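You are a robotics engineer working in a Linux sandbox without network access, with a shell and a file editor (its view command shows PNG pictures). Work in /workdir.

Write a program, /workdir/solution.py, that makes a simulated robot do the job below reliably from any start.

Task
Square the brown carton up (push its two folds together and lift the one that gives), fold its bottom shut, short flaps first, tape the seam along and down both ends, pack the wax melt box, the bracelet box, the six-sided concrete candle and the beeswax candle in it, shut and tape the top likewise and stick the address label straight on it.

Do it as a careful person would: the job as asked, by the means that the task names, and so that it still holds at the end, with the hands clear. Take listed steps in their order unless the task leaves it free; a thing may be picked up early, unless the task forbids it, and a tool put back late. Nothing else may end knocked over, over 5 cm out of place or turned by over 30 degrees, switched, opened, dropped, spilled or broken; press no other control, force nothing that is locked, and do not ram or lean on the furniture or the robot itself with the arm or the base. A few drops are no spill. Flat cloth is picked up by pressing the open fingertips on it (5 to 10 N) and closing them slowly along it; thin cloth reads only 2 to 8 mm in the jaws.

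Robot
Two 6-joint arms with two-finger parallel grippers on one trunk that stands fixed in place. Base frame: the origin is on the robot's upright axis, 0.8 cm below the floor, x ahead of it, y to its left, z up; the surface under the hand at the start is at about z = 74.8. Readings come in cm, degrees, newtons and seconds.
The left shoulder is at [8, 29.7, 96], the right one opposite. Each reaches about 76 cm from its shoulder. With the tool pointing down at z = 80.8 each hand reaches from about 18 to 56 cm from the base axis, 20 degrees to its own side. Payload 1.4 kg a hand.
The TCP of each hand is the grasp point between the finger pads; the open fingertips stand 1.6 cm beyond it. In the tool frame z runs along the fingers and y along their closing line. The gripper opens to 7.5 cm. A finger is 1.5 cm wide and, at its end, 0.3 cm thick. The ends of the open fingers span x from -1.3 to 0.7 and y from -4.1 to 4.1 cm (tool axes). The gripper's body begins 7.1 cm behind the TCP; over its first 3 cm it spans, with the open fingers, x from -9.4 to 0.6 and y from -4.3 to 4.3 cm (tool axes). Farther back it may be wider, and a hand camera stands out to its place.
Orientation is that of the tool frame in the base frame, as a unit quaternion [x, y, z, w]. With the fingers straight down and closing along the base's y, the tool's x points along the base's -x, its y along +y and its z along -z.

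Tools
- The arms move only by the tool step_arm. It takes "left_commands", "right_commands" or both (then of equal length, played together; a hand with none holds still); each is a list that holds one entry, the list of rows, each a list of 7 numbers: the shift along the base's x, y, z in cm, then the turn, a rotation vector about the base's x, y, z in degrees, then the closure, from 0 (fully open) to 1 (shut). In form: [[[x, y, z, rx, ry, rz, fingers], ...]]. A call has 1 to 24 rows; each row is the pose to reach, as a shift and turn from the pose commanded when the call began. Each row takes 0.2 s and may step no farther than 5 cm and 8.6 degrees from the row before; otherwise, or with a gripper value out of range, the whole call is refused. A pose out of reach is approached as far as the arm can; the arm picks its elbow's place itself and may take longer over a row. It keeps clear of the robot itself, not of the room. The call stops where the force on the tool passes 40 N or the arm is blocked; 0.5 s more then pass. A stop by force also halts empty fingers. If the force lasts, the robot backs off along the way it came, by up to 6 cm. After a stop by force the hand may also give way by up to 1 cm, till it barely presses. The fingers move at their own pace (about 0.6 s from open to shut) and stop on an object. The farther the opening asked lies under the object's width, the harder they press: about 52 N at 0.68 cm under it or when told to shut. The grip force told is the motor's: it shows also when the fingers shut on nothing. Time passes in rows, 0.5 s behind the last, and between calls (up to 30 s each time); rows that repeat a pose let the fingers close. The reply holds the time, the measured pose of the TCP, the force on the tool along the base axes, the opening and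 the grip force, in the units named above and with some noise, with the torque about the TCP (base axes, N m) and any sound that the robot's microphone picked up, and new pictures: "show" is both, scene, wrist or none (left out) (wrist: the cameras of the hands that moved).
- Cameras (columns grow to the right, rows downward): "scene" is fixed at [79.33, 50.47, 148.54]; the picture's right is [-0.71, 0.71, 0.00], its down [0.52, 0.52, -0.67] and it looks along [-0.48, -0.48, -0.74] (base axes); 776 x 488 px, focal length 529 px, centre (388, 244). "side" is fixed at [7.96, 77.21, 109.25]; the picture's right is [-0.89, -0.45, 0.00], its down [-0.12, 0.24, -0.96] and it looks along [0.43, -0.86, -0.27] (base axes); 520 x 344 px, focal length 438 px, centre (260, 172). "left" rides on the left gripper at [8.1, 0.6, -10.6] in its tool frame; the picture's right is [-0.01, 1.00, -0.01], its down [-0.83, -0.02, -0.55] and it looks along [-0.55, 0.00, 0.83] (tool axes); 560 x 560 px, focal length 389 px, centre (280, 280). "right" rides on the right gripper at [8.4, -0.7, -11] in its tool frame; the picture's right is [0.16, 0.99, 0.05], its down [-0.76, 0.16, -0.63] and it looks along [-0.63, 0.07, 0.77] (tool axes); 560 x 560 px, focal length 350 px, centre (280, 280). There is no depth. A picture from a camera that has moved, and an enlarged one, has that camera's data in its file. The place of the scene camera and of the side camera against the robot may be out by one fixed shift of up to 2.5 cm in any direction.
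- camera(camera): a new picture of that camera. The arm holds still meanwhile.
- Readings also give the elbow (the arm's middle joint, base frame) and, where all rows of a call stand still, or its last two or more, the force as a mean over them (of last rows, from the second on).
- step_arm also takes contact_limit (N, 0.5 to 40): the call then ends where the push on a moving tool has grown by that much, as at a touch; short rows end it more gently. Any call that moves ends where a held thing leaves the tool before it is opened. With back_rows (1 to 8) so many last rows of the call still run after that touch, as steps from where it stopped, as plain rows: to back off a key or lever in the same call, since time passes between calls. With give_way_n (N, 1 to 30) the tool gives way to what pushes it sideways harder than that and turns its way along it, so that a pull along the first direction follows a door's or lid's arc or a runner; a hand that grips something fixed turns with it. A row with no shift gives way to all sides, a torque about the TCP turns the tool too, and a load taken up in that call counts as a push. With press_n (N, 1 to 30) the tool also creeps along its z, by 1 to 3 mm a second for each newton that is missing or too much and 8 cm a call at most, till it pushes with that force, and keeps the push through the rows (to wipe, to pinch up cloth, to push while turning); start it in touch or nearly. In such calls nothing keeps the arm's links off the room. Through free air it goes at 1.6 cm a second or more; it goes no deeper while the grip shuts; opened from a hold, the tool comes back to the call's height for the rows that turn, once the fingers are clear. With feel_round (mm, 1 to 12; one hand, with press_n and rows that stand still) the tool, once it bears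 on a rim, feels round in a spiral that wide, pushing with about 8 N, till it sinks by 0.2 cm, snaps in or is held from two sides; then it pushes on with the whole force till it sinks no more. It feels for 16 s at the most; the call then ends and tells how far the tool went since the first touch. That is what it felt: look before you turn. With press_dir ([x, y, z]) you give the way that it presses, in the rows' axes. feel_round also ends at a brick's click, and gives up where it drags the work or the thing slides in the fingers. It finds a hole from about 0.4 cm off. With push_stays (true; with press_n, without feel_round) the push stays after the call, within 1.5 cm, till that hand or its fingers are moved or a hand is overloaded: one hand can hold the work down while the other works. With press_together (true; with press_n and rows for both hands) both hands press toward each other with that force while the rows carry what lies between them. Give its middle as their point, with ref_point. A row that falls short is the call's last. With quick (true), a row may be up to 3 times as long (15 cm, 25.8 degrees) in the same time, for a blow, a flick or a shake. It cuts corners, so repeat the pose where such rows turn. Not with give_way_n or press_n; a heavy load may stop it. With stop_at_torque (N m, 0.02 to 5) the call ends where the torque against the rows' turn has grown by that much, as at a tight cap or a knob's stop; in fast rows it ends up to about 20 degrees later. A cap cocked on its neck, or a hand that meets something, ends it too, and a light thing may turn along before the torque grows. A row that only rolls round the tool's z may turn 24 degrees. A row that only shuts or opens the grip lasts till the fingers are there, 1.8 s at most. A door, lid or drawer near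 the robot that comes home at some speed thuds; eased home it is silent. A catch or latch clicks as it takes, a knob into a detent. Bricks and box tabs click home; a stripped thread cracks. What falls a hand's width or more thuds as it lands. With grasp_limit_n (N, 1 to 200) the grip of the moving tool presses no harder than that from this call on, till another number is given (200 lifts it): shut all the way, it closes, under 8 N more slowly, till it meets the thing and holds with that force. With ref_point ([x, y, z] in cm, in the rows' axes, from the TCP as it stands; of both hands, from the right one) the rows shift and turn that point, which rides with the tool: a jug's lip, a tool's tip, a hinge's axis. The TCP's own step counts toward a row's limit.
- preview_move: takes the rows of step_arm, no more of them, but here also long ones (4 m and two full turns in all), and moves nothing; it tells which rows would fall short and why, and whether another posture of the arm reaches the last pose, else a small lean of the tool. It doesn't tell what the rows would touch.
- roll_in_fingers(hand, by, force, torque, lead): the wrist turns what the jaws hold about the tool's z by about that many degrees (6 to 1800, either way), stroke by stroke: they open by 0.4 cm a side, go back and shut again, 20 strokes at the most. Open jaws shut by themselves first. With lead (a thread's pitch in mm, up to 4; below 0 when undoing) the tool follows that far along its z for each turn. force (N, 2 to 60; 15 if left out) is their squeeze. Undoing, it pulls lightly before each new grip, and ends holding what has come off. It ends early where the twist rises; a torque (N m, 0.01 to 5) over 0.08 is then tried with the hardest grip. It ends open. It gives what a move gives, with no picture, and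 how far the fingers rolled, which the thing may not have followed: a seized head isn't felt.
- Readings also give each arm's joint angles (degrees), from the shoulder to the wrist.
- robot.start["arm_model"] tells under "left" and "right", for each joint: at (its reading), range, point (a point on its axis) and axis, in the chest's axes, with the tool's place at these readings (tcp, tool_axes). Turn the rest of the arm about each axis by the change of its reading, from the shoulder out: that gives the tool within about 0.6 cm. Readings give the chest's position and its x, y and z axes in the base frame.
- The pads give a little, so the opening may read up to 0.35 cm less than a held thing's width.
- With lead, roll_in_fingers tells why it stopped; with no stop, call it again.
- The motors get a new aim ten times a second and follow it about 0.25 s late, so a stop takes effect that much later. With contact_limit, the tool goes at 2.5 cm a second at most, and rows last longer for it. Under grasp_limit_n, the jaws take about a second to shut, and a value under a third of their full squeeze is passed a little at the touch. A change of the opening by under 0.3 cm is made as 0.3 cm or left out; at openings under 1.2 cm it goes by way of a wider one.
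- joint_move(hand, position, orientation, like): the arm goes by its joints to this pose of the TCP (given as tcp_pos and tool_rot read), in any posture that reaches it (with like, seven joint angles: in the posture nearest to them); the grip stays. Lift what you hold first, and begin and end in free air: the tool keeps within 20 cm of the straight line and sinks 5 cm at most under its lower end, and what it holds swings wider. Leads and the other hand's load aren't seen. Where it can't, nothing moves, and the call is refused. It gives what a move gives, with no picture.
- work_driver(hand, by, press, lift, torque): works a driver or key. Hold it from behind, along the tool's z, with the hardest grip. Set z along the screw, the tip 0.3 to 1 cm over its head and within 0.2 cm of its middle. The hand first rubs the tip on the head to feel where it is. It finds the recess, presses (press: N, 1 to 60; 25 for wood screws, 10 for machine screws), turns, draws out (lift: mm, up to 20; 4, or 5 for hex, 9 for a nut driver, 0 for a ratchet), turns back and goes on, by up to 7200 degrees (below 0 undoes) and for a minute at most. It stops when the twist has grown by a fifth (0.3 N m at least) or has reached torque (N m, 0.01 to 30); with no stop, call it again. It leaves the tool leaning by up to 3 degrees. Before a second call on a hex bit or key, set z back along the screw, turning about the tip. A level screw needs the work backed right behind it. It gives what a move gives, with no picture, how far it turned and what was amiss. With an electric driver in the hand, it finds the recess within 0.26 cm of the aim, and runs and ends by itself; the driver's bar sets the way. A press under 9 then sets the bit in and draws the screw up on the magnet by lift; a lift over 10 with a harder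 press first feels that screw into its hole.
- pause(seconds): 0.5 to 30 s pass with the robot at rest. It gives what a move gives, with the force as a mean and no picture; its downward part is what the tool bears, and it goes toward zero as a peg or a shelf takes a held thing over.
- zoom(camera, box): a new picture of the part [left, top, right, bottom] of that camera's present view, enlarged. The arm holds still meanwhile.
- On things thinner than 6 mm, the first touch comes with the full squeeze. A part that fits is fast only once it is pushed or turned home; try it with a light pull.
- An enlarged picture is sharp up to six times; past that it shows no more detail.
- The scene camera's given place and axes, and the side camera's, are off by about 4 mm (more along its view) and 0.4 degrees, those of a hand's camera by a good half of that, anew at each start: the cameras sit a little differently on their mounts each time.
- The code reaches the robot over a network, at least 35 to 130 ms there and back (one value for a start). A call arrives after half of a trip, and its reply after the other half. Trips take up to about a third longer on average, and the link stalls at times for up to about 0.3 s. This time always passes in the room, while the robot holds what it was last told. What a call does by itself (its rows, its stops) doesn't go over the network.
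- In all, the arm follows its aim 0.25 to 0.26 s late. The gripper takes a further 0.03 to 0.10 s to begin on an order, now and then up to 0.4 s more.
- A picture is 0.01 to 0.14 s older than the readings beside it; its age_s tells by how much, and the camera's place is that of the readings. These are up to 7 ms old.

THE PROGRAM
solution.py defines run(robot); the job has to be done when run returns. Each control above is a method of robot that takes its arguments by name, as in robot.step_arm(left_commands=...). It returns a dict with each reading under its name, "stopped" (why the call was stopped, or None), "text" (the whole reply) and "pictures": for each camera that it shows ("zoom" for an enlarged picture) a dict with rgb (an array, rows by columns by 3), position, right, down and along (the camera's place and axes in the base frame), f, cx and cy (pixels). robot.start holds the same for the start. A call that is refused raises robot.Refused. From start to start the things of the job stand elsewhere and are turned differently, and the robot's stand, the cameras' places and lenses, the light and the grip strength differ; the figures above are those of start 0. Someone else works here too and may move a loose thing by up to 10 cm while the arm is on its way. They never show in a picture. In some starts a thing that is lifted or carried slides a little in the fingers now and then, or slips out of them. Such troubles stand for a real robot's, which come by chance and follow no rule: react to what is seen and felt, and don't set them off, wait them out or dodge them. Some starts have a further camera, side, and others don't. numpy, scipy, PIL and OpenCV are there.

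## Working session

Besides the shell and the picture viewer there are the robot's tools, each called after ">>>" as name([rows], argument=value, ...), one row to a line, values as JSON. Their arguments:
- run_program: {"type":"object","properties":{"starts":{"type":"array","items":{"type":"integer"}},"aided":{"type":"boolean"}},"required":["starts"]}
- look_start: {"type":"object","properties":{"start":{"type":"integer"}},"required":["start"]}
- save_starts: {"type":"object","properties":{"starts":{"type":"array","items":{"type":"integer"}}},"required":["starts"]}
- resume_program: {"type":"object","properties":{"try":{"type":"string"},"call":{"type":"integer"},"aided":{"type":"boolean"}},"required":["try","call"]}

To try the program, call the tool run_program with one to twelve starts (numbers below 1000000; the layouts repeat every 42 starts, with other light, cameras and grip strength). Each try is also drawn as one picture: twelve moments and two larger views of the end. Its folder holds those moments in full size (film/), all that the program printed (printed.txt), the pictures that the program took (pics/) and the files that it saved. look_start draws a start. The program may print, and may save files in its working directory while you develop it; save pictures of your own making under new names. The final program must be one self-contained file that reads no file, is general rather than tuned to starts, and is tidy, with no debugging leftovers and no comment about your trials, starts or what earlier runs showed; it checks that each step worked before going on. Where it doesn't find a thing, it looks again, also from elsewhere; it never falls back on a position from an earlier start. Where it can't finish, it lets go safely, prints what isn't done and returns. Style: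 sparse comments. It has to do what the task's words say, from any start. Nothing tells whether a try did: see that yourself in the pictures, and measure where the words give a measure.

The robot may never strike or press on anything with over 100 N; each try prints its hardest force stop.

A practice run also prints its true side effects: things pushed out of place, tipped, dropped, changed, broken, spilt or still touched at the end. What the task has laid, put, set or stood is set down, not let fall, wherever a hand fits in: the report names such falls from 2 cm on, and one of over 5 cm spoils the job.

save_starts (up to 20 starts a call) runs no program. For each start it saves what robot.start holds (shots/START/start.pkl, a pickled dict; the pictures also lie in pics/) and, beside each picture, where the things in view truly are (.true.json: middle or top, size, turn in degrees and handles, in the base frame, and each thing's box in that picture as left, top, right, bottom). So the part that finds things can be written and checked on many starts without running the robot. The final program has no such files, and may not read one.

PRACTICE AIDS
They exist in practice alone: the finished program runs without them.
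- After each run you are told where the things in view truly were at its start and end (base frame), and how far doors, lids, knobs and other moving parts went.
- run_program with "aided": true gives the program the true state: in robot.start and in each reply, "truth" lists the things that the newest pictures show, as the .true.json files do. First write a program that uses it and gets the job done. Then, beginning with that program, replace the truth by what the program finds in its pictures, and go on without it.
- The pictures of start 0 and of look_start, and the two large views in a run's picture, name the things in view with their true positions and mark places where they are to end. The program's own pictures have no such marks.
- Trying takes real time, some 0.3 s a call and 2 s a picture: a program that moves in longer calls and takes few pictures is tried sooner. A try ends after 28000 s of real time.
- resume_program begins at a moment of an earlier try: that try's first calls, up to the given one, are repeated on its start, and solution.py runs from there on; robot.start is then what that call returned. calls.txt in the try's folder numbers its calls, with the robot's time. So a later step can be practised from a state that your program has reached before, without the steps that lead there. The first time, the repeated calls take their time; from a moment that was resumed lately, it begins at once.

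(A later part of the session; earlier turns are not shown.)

View /workdir/view/a.png

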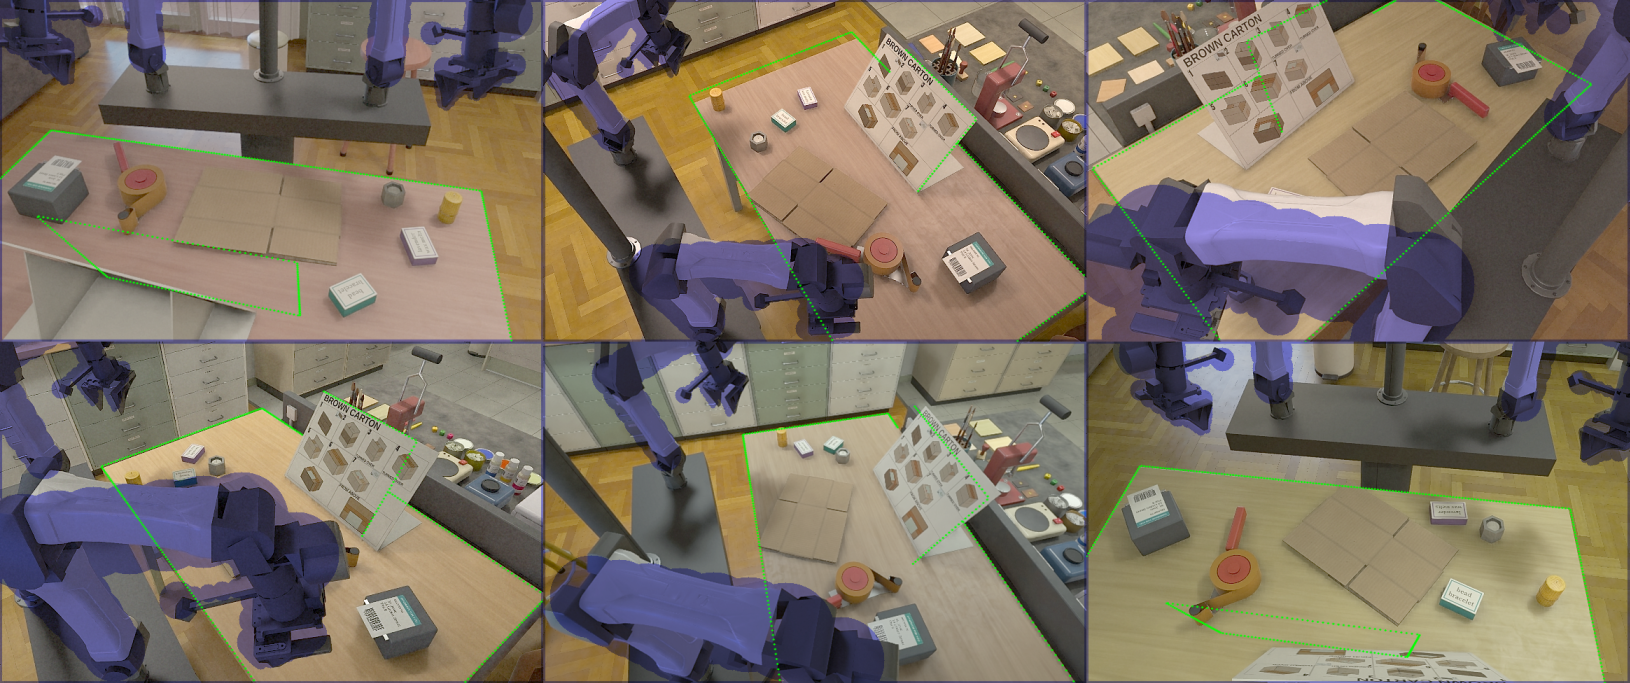

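```bash
cd /workdir; ls; ls src dev; wc -l src/* dev/*.py
```

```text
__pycache__
dev
pics
runs
shots
solution.py
src
start0
tools_m.py
view
dev:
base0.py
e1.py
e10.py
e11.py
e12.py
e13.py
e14.py
e15.py
e16.py
e17.py
e18.py
e19.py
e2.py
e20.py
e3.py
e4.py
e5.py
e6.py
e7.py
e8.py
e9.py
geo.py
lg.py
m1.py
m2.py
mk.sh
ortho.py
p1.py
p2.py
p3.py
t1.py
t2.py
t3.py
t4.py
t5.py
t6.py
t7.py
t8.py
v.py
vlib.py

src:
a_geo.py
b_vis.py
c_models.py
  157 src/a_geo.py
  269 src/b_vis.py
   74 src/c_models.py
  196 dev/base0.py
   16 dev/e1.py
   13 dev/e10.py
   16 dev/e11.py
   19 dev/e12.py
   16 dev/e13.py
    9 dev/e14.py
   12 dev/e15.py
   28 dev/e16.py
   25 dev/e17.py
   15 dev/e18.py
   17 dev/e19.py
   33 dev/e2.py
   32 dev/e20.py
   18 dev/e3.py
   17 dev/e4.py
   29 dev/e5.py
   29 dev/e6.py
   13 dev/e7.py
    9 dev/e8.py
   20 dev/e9.py
   54 dev/geo.py
   12 dev/lg.py
   23 dev/m1.py
   11 dev/m2.py
   25 dev/ortho.py
   59 dev/p1.py
   68 dev/p2.py
   18 dev/p3.py
   17 dev/t1.py
    3 dev/t2.py
   14 dev/t3.py
   23 dev/t4.py
   13 dev/t5.py
   18 dev/t6.py
   17 dev/t7.py
   18 dev/t8.py
   13 dev/v.py
   27 dev/vlib.py
 1515 total
```

```bash
cd /workdir; cat src/a_geo.py src/b_vis.py src/c_models.py
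```

```text
"""Sets up, packs, tapes and labels a folding carton with two arms. Units: cm, degrees, N."""
from collections import namedtuple

import cv2
import numpy as np
from scipy.spatial.transform import Rotation

X, Y, Z = np.eye(3)
HANDS = ('left', 'right')
SIDE = {'left': 1, 'right': -1}
norm = np.linalg.norm


class Failed(Exception):
    """A step did not work out."""


# ---------------------------------------------------------------- geometry

def vec(*values):
    return np.array(values if len(values) > 1 else values[0], float)


def unit(v):
    return v / norm(v, axis=-1, keepdims=True)


def dot(a, b):
    return (a * b).sum(-1)


def cos(angle):
    return np.cos(np.radians(angle))


def sin(angle):
    return np.sin(np.radians(angle))


def wrap(angle, period=360):
    return (angle + period / 2) % period - period / 2


def toward(angle):
    return np.stack([cos(angle), sin(angle), 0 * cos(angle)], -1)


def heading(v):
    return np.degrees(np.arctan2(v[..., 1], v[..., 0]))


def turn(rotvec):
    return Rotation.from_rotvec(rotvec, degrees=True).as_matrix()


def turn_of(R):
    return Rotation.from_matrix(R).as_rotvec(degrees=True)


def frame(z, y):
    z = unit(z)
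    y = unit(y - z * (y @ z))
    return np.column_stack([np.cross(y, z), y, z])


def leaning(tilt, direction, roll=None):
    """Fingers down, then swung by tilt toward direction; the camera trails the roll heading."""
    roll = direction if roll is None else roll
    return turn(tilt * toward(direction - 90)) @ turn(roll * Z) @ frame(-Z, Y)


# ---------------------------------------------------------------- arm model

TIP = 1.6
UPPER_ARM, FOREARM, FOREARM_BEND = 26.4, np.hypot(24.5, 6), np.degrees(np.arctan2(6, 24.5))
JOINT_LOW, JOINT_HIGH = vec(-145, -60, 5, -85, 5, -115), vec(170, 115, 153, 85, 175, 115)
JOINT_STIFFNESS = vec(280, 200, 200, 14, 14, 11) * np.radians(100)


def shoulder(hand):
    return vec(6, 30 * SIDE[hand], 96)


def inverse(hand, p, R):
    """Joint angles for one or many poses, and how far they stay from the limits."""
    side = SIDE[hand]
    x, y, z = R[..., 0], R[..., 1], R[..., 2]
    wrist = p - 4.4 * x - 16.63 * z - shoulder(hand)
    swing = heading(wrist)
    out, across = toward(swing), toward(swing + 90)
    pitch = (np.degrees(np.arctan2(dot(z, out), z[..., 2])) + 45) % 360 - 45
    up = np.cross(sin(pitch)[..., None] * out + cos(pitch)[..., None] * Z, across)
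    reach, rise = dot(wrist, out) - 2 - 7.4 * sin(pitch), wrist[..., 2] - 7.4 * cos(pitch)
    span = np.hypot(reach, rise)
    bend = (span ** 2 - UPPER_ARM ** 2 - FOREARM ** 2) / (2 * UPPER_ARM * FOREARM)
    bend = np.degrees(np.arccos(np.clip(bend, -1, 1)))
    lift = np.degrees(np.arctan2(reach, rise) - np.arctan2(FOREARM * sin(bend), UPPER_ARM + FOREARM * cos(bend)))
    elbow = bend + FOREARM_BEND
    q = np.stack([-side * swing, lift, elbow, pitch - lift - elbow,
                  90 + side * np.degrees(np.arcsin(np.clip(dot(z, across), -1, 1))),
                  -side * np.degrees(np.arctan2(dot(y, up), -dot(x, up)))], -1)
    stretch = bend - 15 - 10 * np.maximum(0, span - UPPER_ARM - FOREARM)
    return q, np.minimum(np.minimum(q - JOINT_LOW, JOINT_HIGH - q).min(-1), stretch)


def chain(hand, q):
    """A point on each joint's axis followed by the TCP, the axes, and the tool's orientation."""
    side = SIDE[hand]
    points = shoulder(hand) + vec([0, 0, 0], [2, 0, 0], [2, 0, 26.4], [26.5, 0, 32.4], [33.9, 0, 32.4],
                                  [37.4, 0, 32.4], [50.53, 0, 28])
    axes = vec(-side * Z, Y, Y, Y, side * Z, -side * X)
    R = frame(X, Y)
    for i, angle in enumerate(q - vec(0, 0, 90, 0, 90, 0)):
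        M = turn(angle * axes[i])
        points[i + 1:] = (points[i + 1:] - points[i]) @ M.T + points[i]
        axes[i + 1:] = axes[i + 1:] @ M.T
        R = M @ R
    return points, axes, R


def forward(hand, q):
    points, _, R = chain(hand, q)
    return points[6], R


def hand_balls(opening):
    """Spheres (x, y, z, radius) in the tool frame that cover the fingers, body and camera."""
    balls = [(x, side * (opening / 2 + r), z, r)
             for side in (-1, 1)
             for z, back, r in ((1.2, -1.1, .3), (0, -2.1, .5), (-1.5, -3, .75), (-3, -4.4, 1), (-4.6, -7, 1.15))
             for x in np.linspace(back, .6 - r, 2 + int(-back / 2))]
    balls += [(x, y, -6.7, 1.5) for x in (-8.4, -5.9, -3.4, -.9)
              for y in np.linspace(-1, 1, 4) * max(2.7, opening / 2 + 1.2)]
    balls += [(-4.4, 0, z, 2.9) for z in (-10, -13, -16, -19)]
    balls += [(x, 0, -12, .6) for x in (0, 2, 4, 6)] + [(8.5, 0, -11.5, 1.9)]
    return vec(balls)


def arm_balls(hand, p, R, opening):
    """Centres and radii of spheres covering the hand and arm, for one or many poses."""
    local = hand_balls(opening)
    q = inverse(hand, p, R)[0]
    out = toward(-SIDE[hand] * q[..., 0])

    def along(pitch):
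        return sin(pitch)[..., None] * out + cos(pitch)[..., None] * Z

    wrist = p - 4.4 * R[..., 0] - 16.63 * R[..., 2]
    pitch = q[..., 1:4].sum(-1)
    root = shoulder(hand) + 2 * out
    elbow = root + UPPER_ARM * along(q[..., 1])
    knuckle = wrist - 7.4 * along(pitch)
    links = [wrist + 4.5 * along(pitch - 90)]
    links += [knuckle + (elbow - knuckle) * f for f in np.linspace(0, 1, 7)]
    links += [elbow + (root - elbow) * f for f in np.linspace(.16, 1, 6)]
    centres = p[..., None, :] + np.einsum('...ij,kj->...ki', R, local[:, :3])
    return np.concatenate([centres, np.stack(links, -2)], -2), np.r_[local[:, 3], [4.4] * len(links)]


# ---------------------------------------------------------------- shapes
# A shape is a list of convex prisms, each given as its two rings of corners.

def prism(ring, rise):
    return np.stack([ring, ring + rise])


def block(corner, a, b, c):
    return prism(vec(corner, corner + a, corner + a + b, corner + b), c)


def cuboid(x0, x1, y0, y1, z0, z1):
    return block(vec(x0, y0, z0), (x1 - x0) * X, (y1 - y0) * Y, (z1 - z0) * Z)


def column(x, y, radius, z0, z1, sides=20):
    return prism(vec(x, y, z0) + radius * toward(np.arange(sides) * 360 / sides), (z1 - z0) * Z)


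def placed(shape, origin, R):
    return [solid @ R.T + origin for solid in shape]


def planes(solid):
    """Outward normals and offsets of the side faces, then of both ends."""
    low, high = solid
    sides = np.roll(low, -1, 0) - low
    end = np.cross(sides[0], sides[1])
    normals = unit(np.vstack([np.cross(sides, high - low), end, end]))
    anchors = np.vstack([low, low[0], high[0]])
    normals *= np.sign(dot(normals, anchors - solid.mean((0, 1))))[:, None]
    return normals, dot(normals, anchors)


def hidden(points, eye, shape):
    rays = eye - points
    covered = np.zeros(len(points), bool)
    for solid in shape:
        normals, offsets = planes(solid)
        rate = rays @ normals.T + 1e-12
        t = (offsets - .02 - points @ normals.T) / rate
        covered |= np.where(rate < 0, t, 0).max(1) < np.where(rate > 0, t, 1).min(1)
    return covered


def clearance(centres, radii, shape):
    """Lower bound of the gap between a set of spheres and a shape."""
    gap = np.full(centres.shape[:-2], 99.)
    for solid in shape:
        normals, offsets = planes(solid)
        gap = np.minimum(gap, ((centres @ normals.T - offsets).max(-1) - radii).min(-1))
    return gap


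def corners(shape):
    return np.vstack([solid.reshape(-1, 3) for solid in shape])


def outline(shape, eye, spacing, screens=()):
    """Samples on the edges seen from the eye, as corner, corner and fraction between them."""
    pairs, base = [], 0
    for solid in shape:
        n = solid.shape[1]
        normals, offsets = planes(solid)
        seen = normals @ eye > offsets
        sides, before = seen[:n], np.roll(seen[:n], 1)
        k = base + np.arange(n)
        ring = np.c_[k, np.roll(k, -1)]
        pairs.append(ring[sides | seen[n + 1]] + n)
        if norm(solid[1, 0] - solid[0, 0]) > .1:
            pairs += [ring[sides | seen[n]], np.c_[k, k + n][sides ^ before if n > 8 else sides | before]]
        base += 2 * n
    i, j = np.vstack(pairs).T
    V = corners(shape)
    counts = np.round(norm(V[i] - V[j], axis=1) / spacing + .1).astype(int)
    t = np.concatenate([(np.arange(n) + .5) / max(n, 1) for n in counts])[:, None]
    i, j = np.repeat(i, counts), np.repeat(j, counts)
    keep = ~hidden(V[i] + t * (V[j] - V[i]), eye, [*shape, *screens])
    return i[keep], j[keep], t[keep]


# ---------------------------------------------------------------- pictures

BINS = 16
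Fit = namedtuple('Fit', 'evidence x twists')


def edge_maps(rgb):
    """Strength (0 to 1) of straight edges at each pixel, for each direction."""
    r, g, b = cv2.split(cv2.GaussianBlur(np.log(rgb.astype(np.float32) + 12), (0, 0), .8))
    image = cv2.merge([(r + g + b) / 3, 1.5 * (r - g), g - b])
    dx, dy = (cv2.Sobel(image, -1, *order, scale=1 / 8) for order in ((1, 0), (0, 1)))
    v, u = np.mgrid[-5:6, -5:6]
    maps = []
    for angle in np.arange(BINS) * 180 / BINS:
        c, s = float(cos(angle)), float(sin(angle))
        line = np.maximum(0, 1 - abs(v * c - u * s)) * (abs(u * c + v * s) < 5.6)
        across = cv2.filter2D(dy * c - dx * s, -1, line / line.sum())
        sharp = across * (across - cv2.GaussianBlur(across, (0, 0), 2.5))
        maps.append(cv2.transform(sharp, np.ones((1, 3), np.float32)))
    maps = np.maximum(maps, 0)
    grain = 8 * float(np.median(maps[:, ::8, ::8])) + 3e-5
    peak = cv2.dilate(maps.max(0), np.ones((3, 3)))
    return maps / (.93 * peak + .07 * cv2.dilate(peak, np.ones((9, 9))) + grain)


class View:
    """A picture with its camera; a twist (shift, turn) corrects the place that was told."""

    def __init__(self, picture, balls):
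        self.twist, self.spread, self.blurred = np.zeros(6), np.zeros((6, 6)), {}
        self.rgb, self.f = picture['rgb'], picture['f']
        self.centre = vec(picture['cx'], picture['cy']) - .5
        self.told = vec(picture['position']), np.column_stack([picture[k] for k in ('right', 'down', 'along')])
        self.eye, self.R = self.told
        self.balls = balls
        self.edges = edge_maps(self.rgb).astype(np.float16)

    def correct(self, twist):
        self.eye, self.R = self.told[0] + twist[:3], turn(twist[3:]) @ self.told[1]

    def mask_robot(self):
        free = np.ones(self.rgb.shape[:2], np.uint8)
        for (centres, radii), riding in self.balls:
            eye, R = self.told if riding else (self.eye, self.R)
            for d, radius in zip((centres - eye) @ R, radii * 1.35 + .1 if riding else radii + .7):
                if d[2] > radius / 2 + .5:
                    u, v = np.clip(self.centre + self.f * d[:2] / d[2], -9999, 9999).astype(int)
                    cv2.circle(free, (int(u), int(v)), int(self.f * radius / d[2]), 0, -1)
        free[:3] = free[-3:] = free[:, :3] = free[:, -3:] = 0
        self.free = free > 0

    def project(self, points):
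        d = (points - self.eye) @ self.R
        return self.centre + self.f * d[..., :2] / np.maximum(d[..., 2:], 1)

    def ground(self, pixels, z):
        """Where the rays through the pixels meet the level z."""
        rays = (pixels - self.centre) / self.f @ self.R[:, :2].T + self.R[:, 2]
        return self.eye + rays * (z - self.eye[2]) / np.minimum(rays[..., 2:], -1e-3)

    def scale(self, point):
        return self.f / max(norm(point - self.eye), 1)

    def index(self, pixels):
        rows, columns = self.rgb.shape[:2]
        return (np.clip(pixels[..., 1] + .5, 0, rows - 1).astype(int),
                np.clip(pixels[..., 0] + .5, 0, columns - 1).astype(int))

    def strokes(self, points, directions):
        """Pixel, normal and direction bin of short pieces of edge."""
        pixels = self.project(points)
        angle = heading(self.project(points + .1 * unit(directions)) - pixels)
        return pixels, toward(angle + 90)[..., :2], np.round(angle * BINS / 180).astype(int) % BINS

    def samples(self, shape, screens=(), pixels=9):
        spacing = max(pixels / self.scale(shape[0].mean((0, 1))), .4)
        return outline(shape, self.eye, spacing, screens)

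    def rough_support(self, shape, shifts, step):
        """Tolerant edge evidence for the shape under each of many shifts."""
        V = corners(shape)
        scale = self.scale(V.mean(0))
        size = 1 + 2 * int(np.clip(step * scale / 2 + 1, 1, 9))
        i, j, t = self.samples(shape, pixels=14)
        points = V[i] + t * (V[j] - V[i])
        bins = self.strokes(points, V[j] - V[i])[2]
        if size not in self.blurred:
            maps = np.array([cv2.blur(cv2.dilate(np.float32(e * self.free), np.ones((size, size))), (size, size))
                             for e in self.edges])
            self.blurred[size] = np.float16((maps - .7 * maps.mean(0) - .1) * self.free)
        return self.blurred[size][(bins, *self.index(self.project(points + shifts[:, None])))].sum(1, float)

    def support(self, shape, screens=()):
        """Edge strength found on each visible piece of the shape's outline."""
        i, j, t = self.samples(shape, screens)
        V = corners(shape)
        pixels, normals, bins = self.strokes(V[i] + t * (V[j] - V[i]), V[j] - V[i])
        near = pixels[:, None] + normals[:, None] * np.linspace(-1.2, 1.2, 3)[:, None]
        return self.edges[(bins[:, None], *self.index(near))].max(1, initial=0)[self.free[self.index(pixels)]].astype(float)

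    def pulls(self, V, dV, samples, window):
        """Weighted equations that draw an outline to the edges within about window cm of it."""
        i, j, t = samples
        points = V[i] + t * (V[j] - V[i])
        pixels, normals, bins = self.strokes(points, V[j] - V[i])
        scale = self.scale(V.mean(0))
        width = max(window * scale, 1.3)
        steps = np.arange(-int(2.5 * width), int(2.5 * width) + 1)
        near = self.index(pixels[:, None] + normals[:, None] * steps[:, None])
        votes = (self.edges[(bins[:, None], *near)] * self.free[near]).astype(float) ** 2 * np.exp(-.5 * (steps / width) ** 2)
        mass = votes.sum(1) + 1e-9
        offset = votes @ steps / mass
        weight = np.sqrt(mass / (mass + .4) * self.free[self.index(pixels)]) / np.hypot(.25 * scale, width)
        slope = np.stack([dot(self.project(points + .01 * e) - pixels, normals) * 100 for e in np.eye(3)], -1)
        by_shape = dot(dV[:, i] + t * (dV[:, j] - dV[:, i]), slope).T
        by_twist = -np.c_[slope, np.radians(np.cross(points - self.eye, slope))]
        return by_shape * weight[:, None], by_twist * weight[:, None], offset * weight


def evidence(shape, views, screens=()):
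    """Mean edge strength on the outline, drawn toward nothing where little of it is in view."""
    support = np.concatenate([view.support(shape, screens) for view in views])
    return support.sum() / (len(support) + 10)


def search(model, guess, reach, yaws, views, step=1., count=4):
    """The best few placements (x, y and yaw) of a model within reach of the guess."""
    tiles = np.ceil(np.broadcast_to(reach, 2) / 7).astype(int)
    half = reach / tiles
    shifts = vec([(x, y, 0) for x in np.arange(-half[0], half[0], step) for y in np.arange(-half[1], half[1], step)])
    found = []
    for tile in np.ndindex(*tiles):
        for yaw in yaws:
            x = vec(guess)
            x[:2] += (2 * vec(tile) + 1 - tiles) * half + step / 2
            x[3] += yaw
            shape = model(x)
            scores = sum(view.rough_support(shape, shifts, step) for view in views)
            x[:3] += shifts[scores.argmax()]
            found.append((scores.max(), x))
    best = []
    for _, x in sorted(found, key=lambda item: -item[0]):
        if len(best) < count and all(norm(x[:2] - other[:2]) > 2 * step or abs(x[3] - other[3]) > 25 for other in best):
            best.append(x)
    return best


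def fit(model, guess, spread, views, window=1., screens=()):
    """Refines a model's parameters and each view's twist; returns them with the evidence."""
    free = np.diag(vec(spread))[np.flatnonzero(spread)]
    n = len(free)
    state = np.zeros(n + 6 * len(views))

    def twists():
        result = [view.twist + view.spread @ own for view, own in zip(views, state[n:].reshape(-1, 6))]
        for view, twist in zip(views, result):
            view.correct(twist)
        return result

    twists()
    for width in np.geomspace(window, .1, 5):
        x = guess + state[:n] @ free
        shape = model(x)
        V = corners(shape)
        dV = vec([100 * (corners(model(x + .01 * d)) - V) for d in free]).reshape(n, len(V), 3)
        samples = [view.samples(shape, screens) for view in views]
        for _ in range(3):
            H, g = np.eye(len(state)), -state
            for k, view in enumerate(views):
                by_shape, by_twist, offsets = view.pulls(V, dV, samples[k], width)
                J = np.zeros((len(offsets), len(state)))
                J[:, :n], J[:, n + 6 * k:n + 6 * k + 6] = by_shape, by_twist @ view.spread
                H, g = H + J.T @ J, g + J.T @ offsets
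            change = np.linalg.solve(H, g)
            state += change
            V = V + np.tensordot(change[:n], dV, 1)
            twists()
    x = guess + state[:n] @ free
    result = Fit(evidence(model(x), views, screens), x, twists())
    for view in views:
        view.correct(view.twist)
    return result


def best_fit(model, guesses, spread, views, **options):
    return max((fit(model, x, spread, views, **options) for x in guesses), key=lambda found: found.evidence)


# ---------------------------------------------------------------- the things

LONG, SHORT, TALL, FLAP, BOARD = 21., 15., 10.6, 7.5, .35
ROLLER, ROLLER_RADIUS = vec(14.15, -5.05, 0), 1.2


def carton_panels(corner, upper, lower):
    """The carton about its middle; flap angles go round from the +y wall, counter-clockwise."""
    skew = toward(corner) * SHORT / 2
    ring = vec(LONG / 2 * X + skew, -LONG / 2 * X + skew, -LONG / 2 * X - skew, LONG / 2 * X - skew)
    shape = []
    for k in range(4):
        start, run = ring[k], ring[(k + 1) % 4] - ring[k]
        along = unit(run)
        inward = np.cross(Z, along)
        rim = TALL / 2 - BOARD * (k % 2)
        shape.append(block(start - rim * Z, run, 2 * rim * Z, -BOARD * inward))
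        for up, angle in ((Z, upper[k]), (-Z, lower[k])):
            out, normal = up * cos(angle) + inward * sin(angle), up * sin(angle) - inward * cos(angle)
            shape.append(block(start + rim * up + .25 * along, run - .5 * along, FLAP * out, BOARD * normal))
    return shape


def upright(shape, x):
    """Every model starts with the parameters x, y, z and yaw."""
    return placed(shape, x[:3], turn(x[3] * Z))


def attitude(x):
    """For models that go on with pitch and roll."""
    return Rotation.from_euler('ZYX', x[3:6], degrees=True).as_matrix()


def lying_carton(x):
    """By the wall that it lies on, heading from the left fold to the right one, and its corner angle."""
    middle = BOARD * Z + SHORT / 2 * vec(cos(x[4]), 0, sin(x[4]))
    return upright(placed(carton_panels(x[4], [0] * 4, [0] * 4), middle, turn(90 * X)), x)


def gun_shape(x):
    parts = [column(3.67, .9, 5.35, -2.4, 2.4, 28), column(3.67, .9, 3.8, 2.45, 2.5, 24),
             column(*ROLLER[:2], ROLLER_RADIUS, -2.4, 2.5, 10), cuboid(-15.35, -2.3, -2.8, -.6, -1.5, 1.5)]
    return placed(parts, x[:3], attitude(x))


def label_shape(x):
    return upright([cuboid(-5.7, 5.7, -3.8, 3.8, -.03, 0), cuboid(4.3, 5.7, -3.8, 3.8, 0, .01)], x)


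def feeder_shape(x):
    return upright([cuboid(-2.6, 7.8, -5.3, 5.3, -7.5, -.1)], x)


def table_shape(x):
    return upright([cuboid(0, 72, -59, 59, -.05, 0)], x)


def card_shape(x):
    return upright([prism(vec([44, -23, 0], [66, -23, 0], [66, -23, 32], [54, -23, 32]), 46 * Y)], x)


def box_shape(x):
    a, b, height = x[4] / 2, x[5] / 2, x[6]
    return upright([cuboid(-a, a, -b, b, 0, height), cuboid(-.88 * a, .88 * a, -.82 * b, .82 * b, height, height + .01)], x)


def hex_shape(x):
    return upright([column(0, 0, x[5] / 2 / cos(30), 0, x[6], 6), column(0, 0, .39 * x[5], x[6], x[6] + .01, 14)], x)


def pillar_shape(x):
    return upright([column(0, 0, x[5] / 2, 0, x[6], 16)], x)
```

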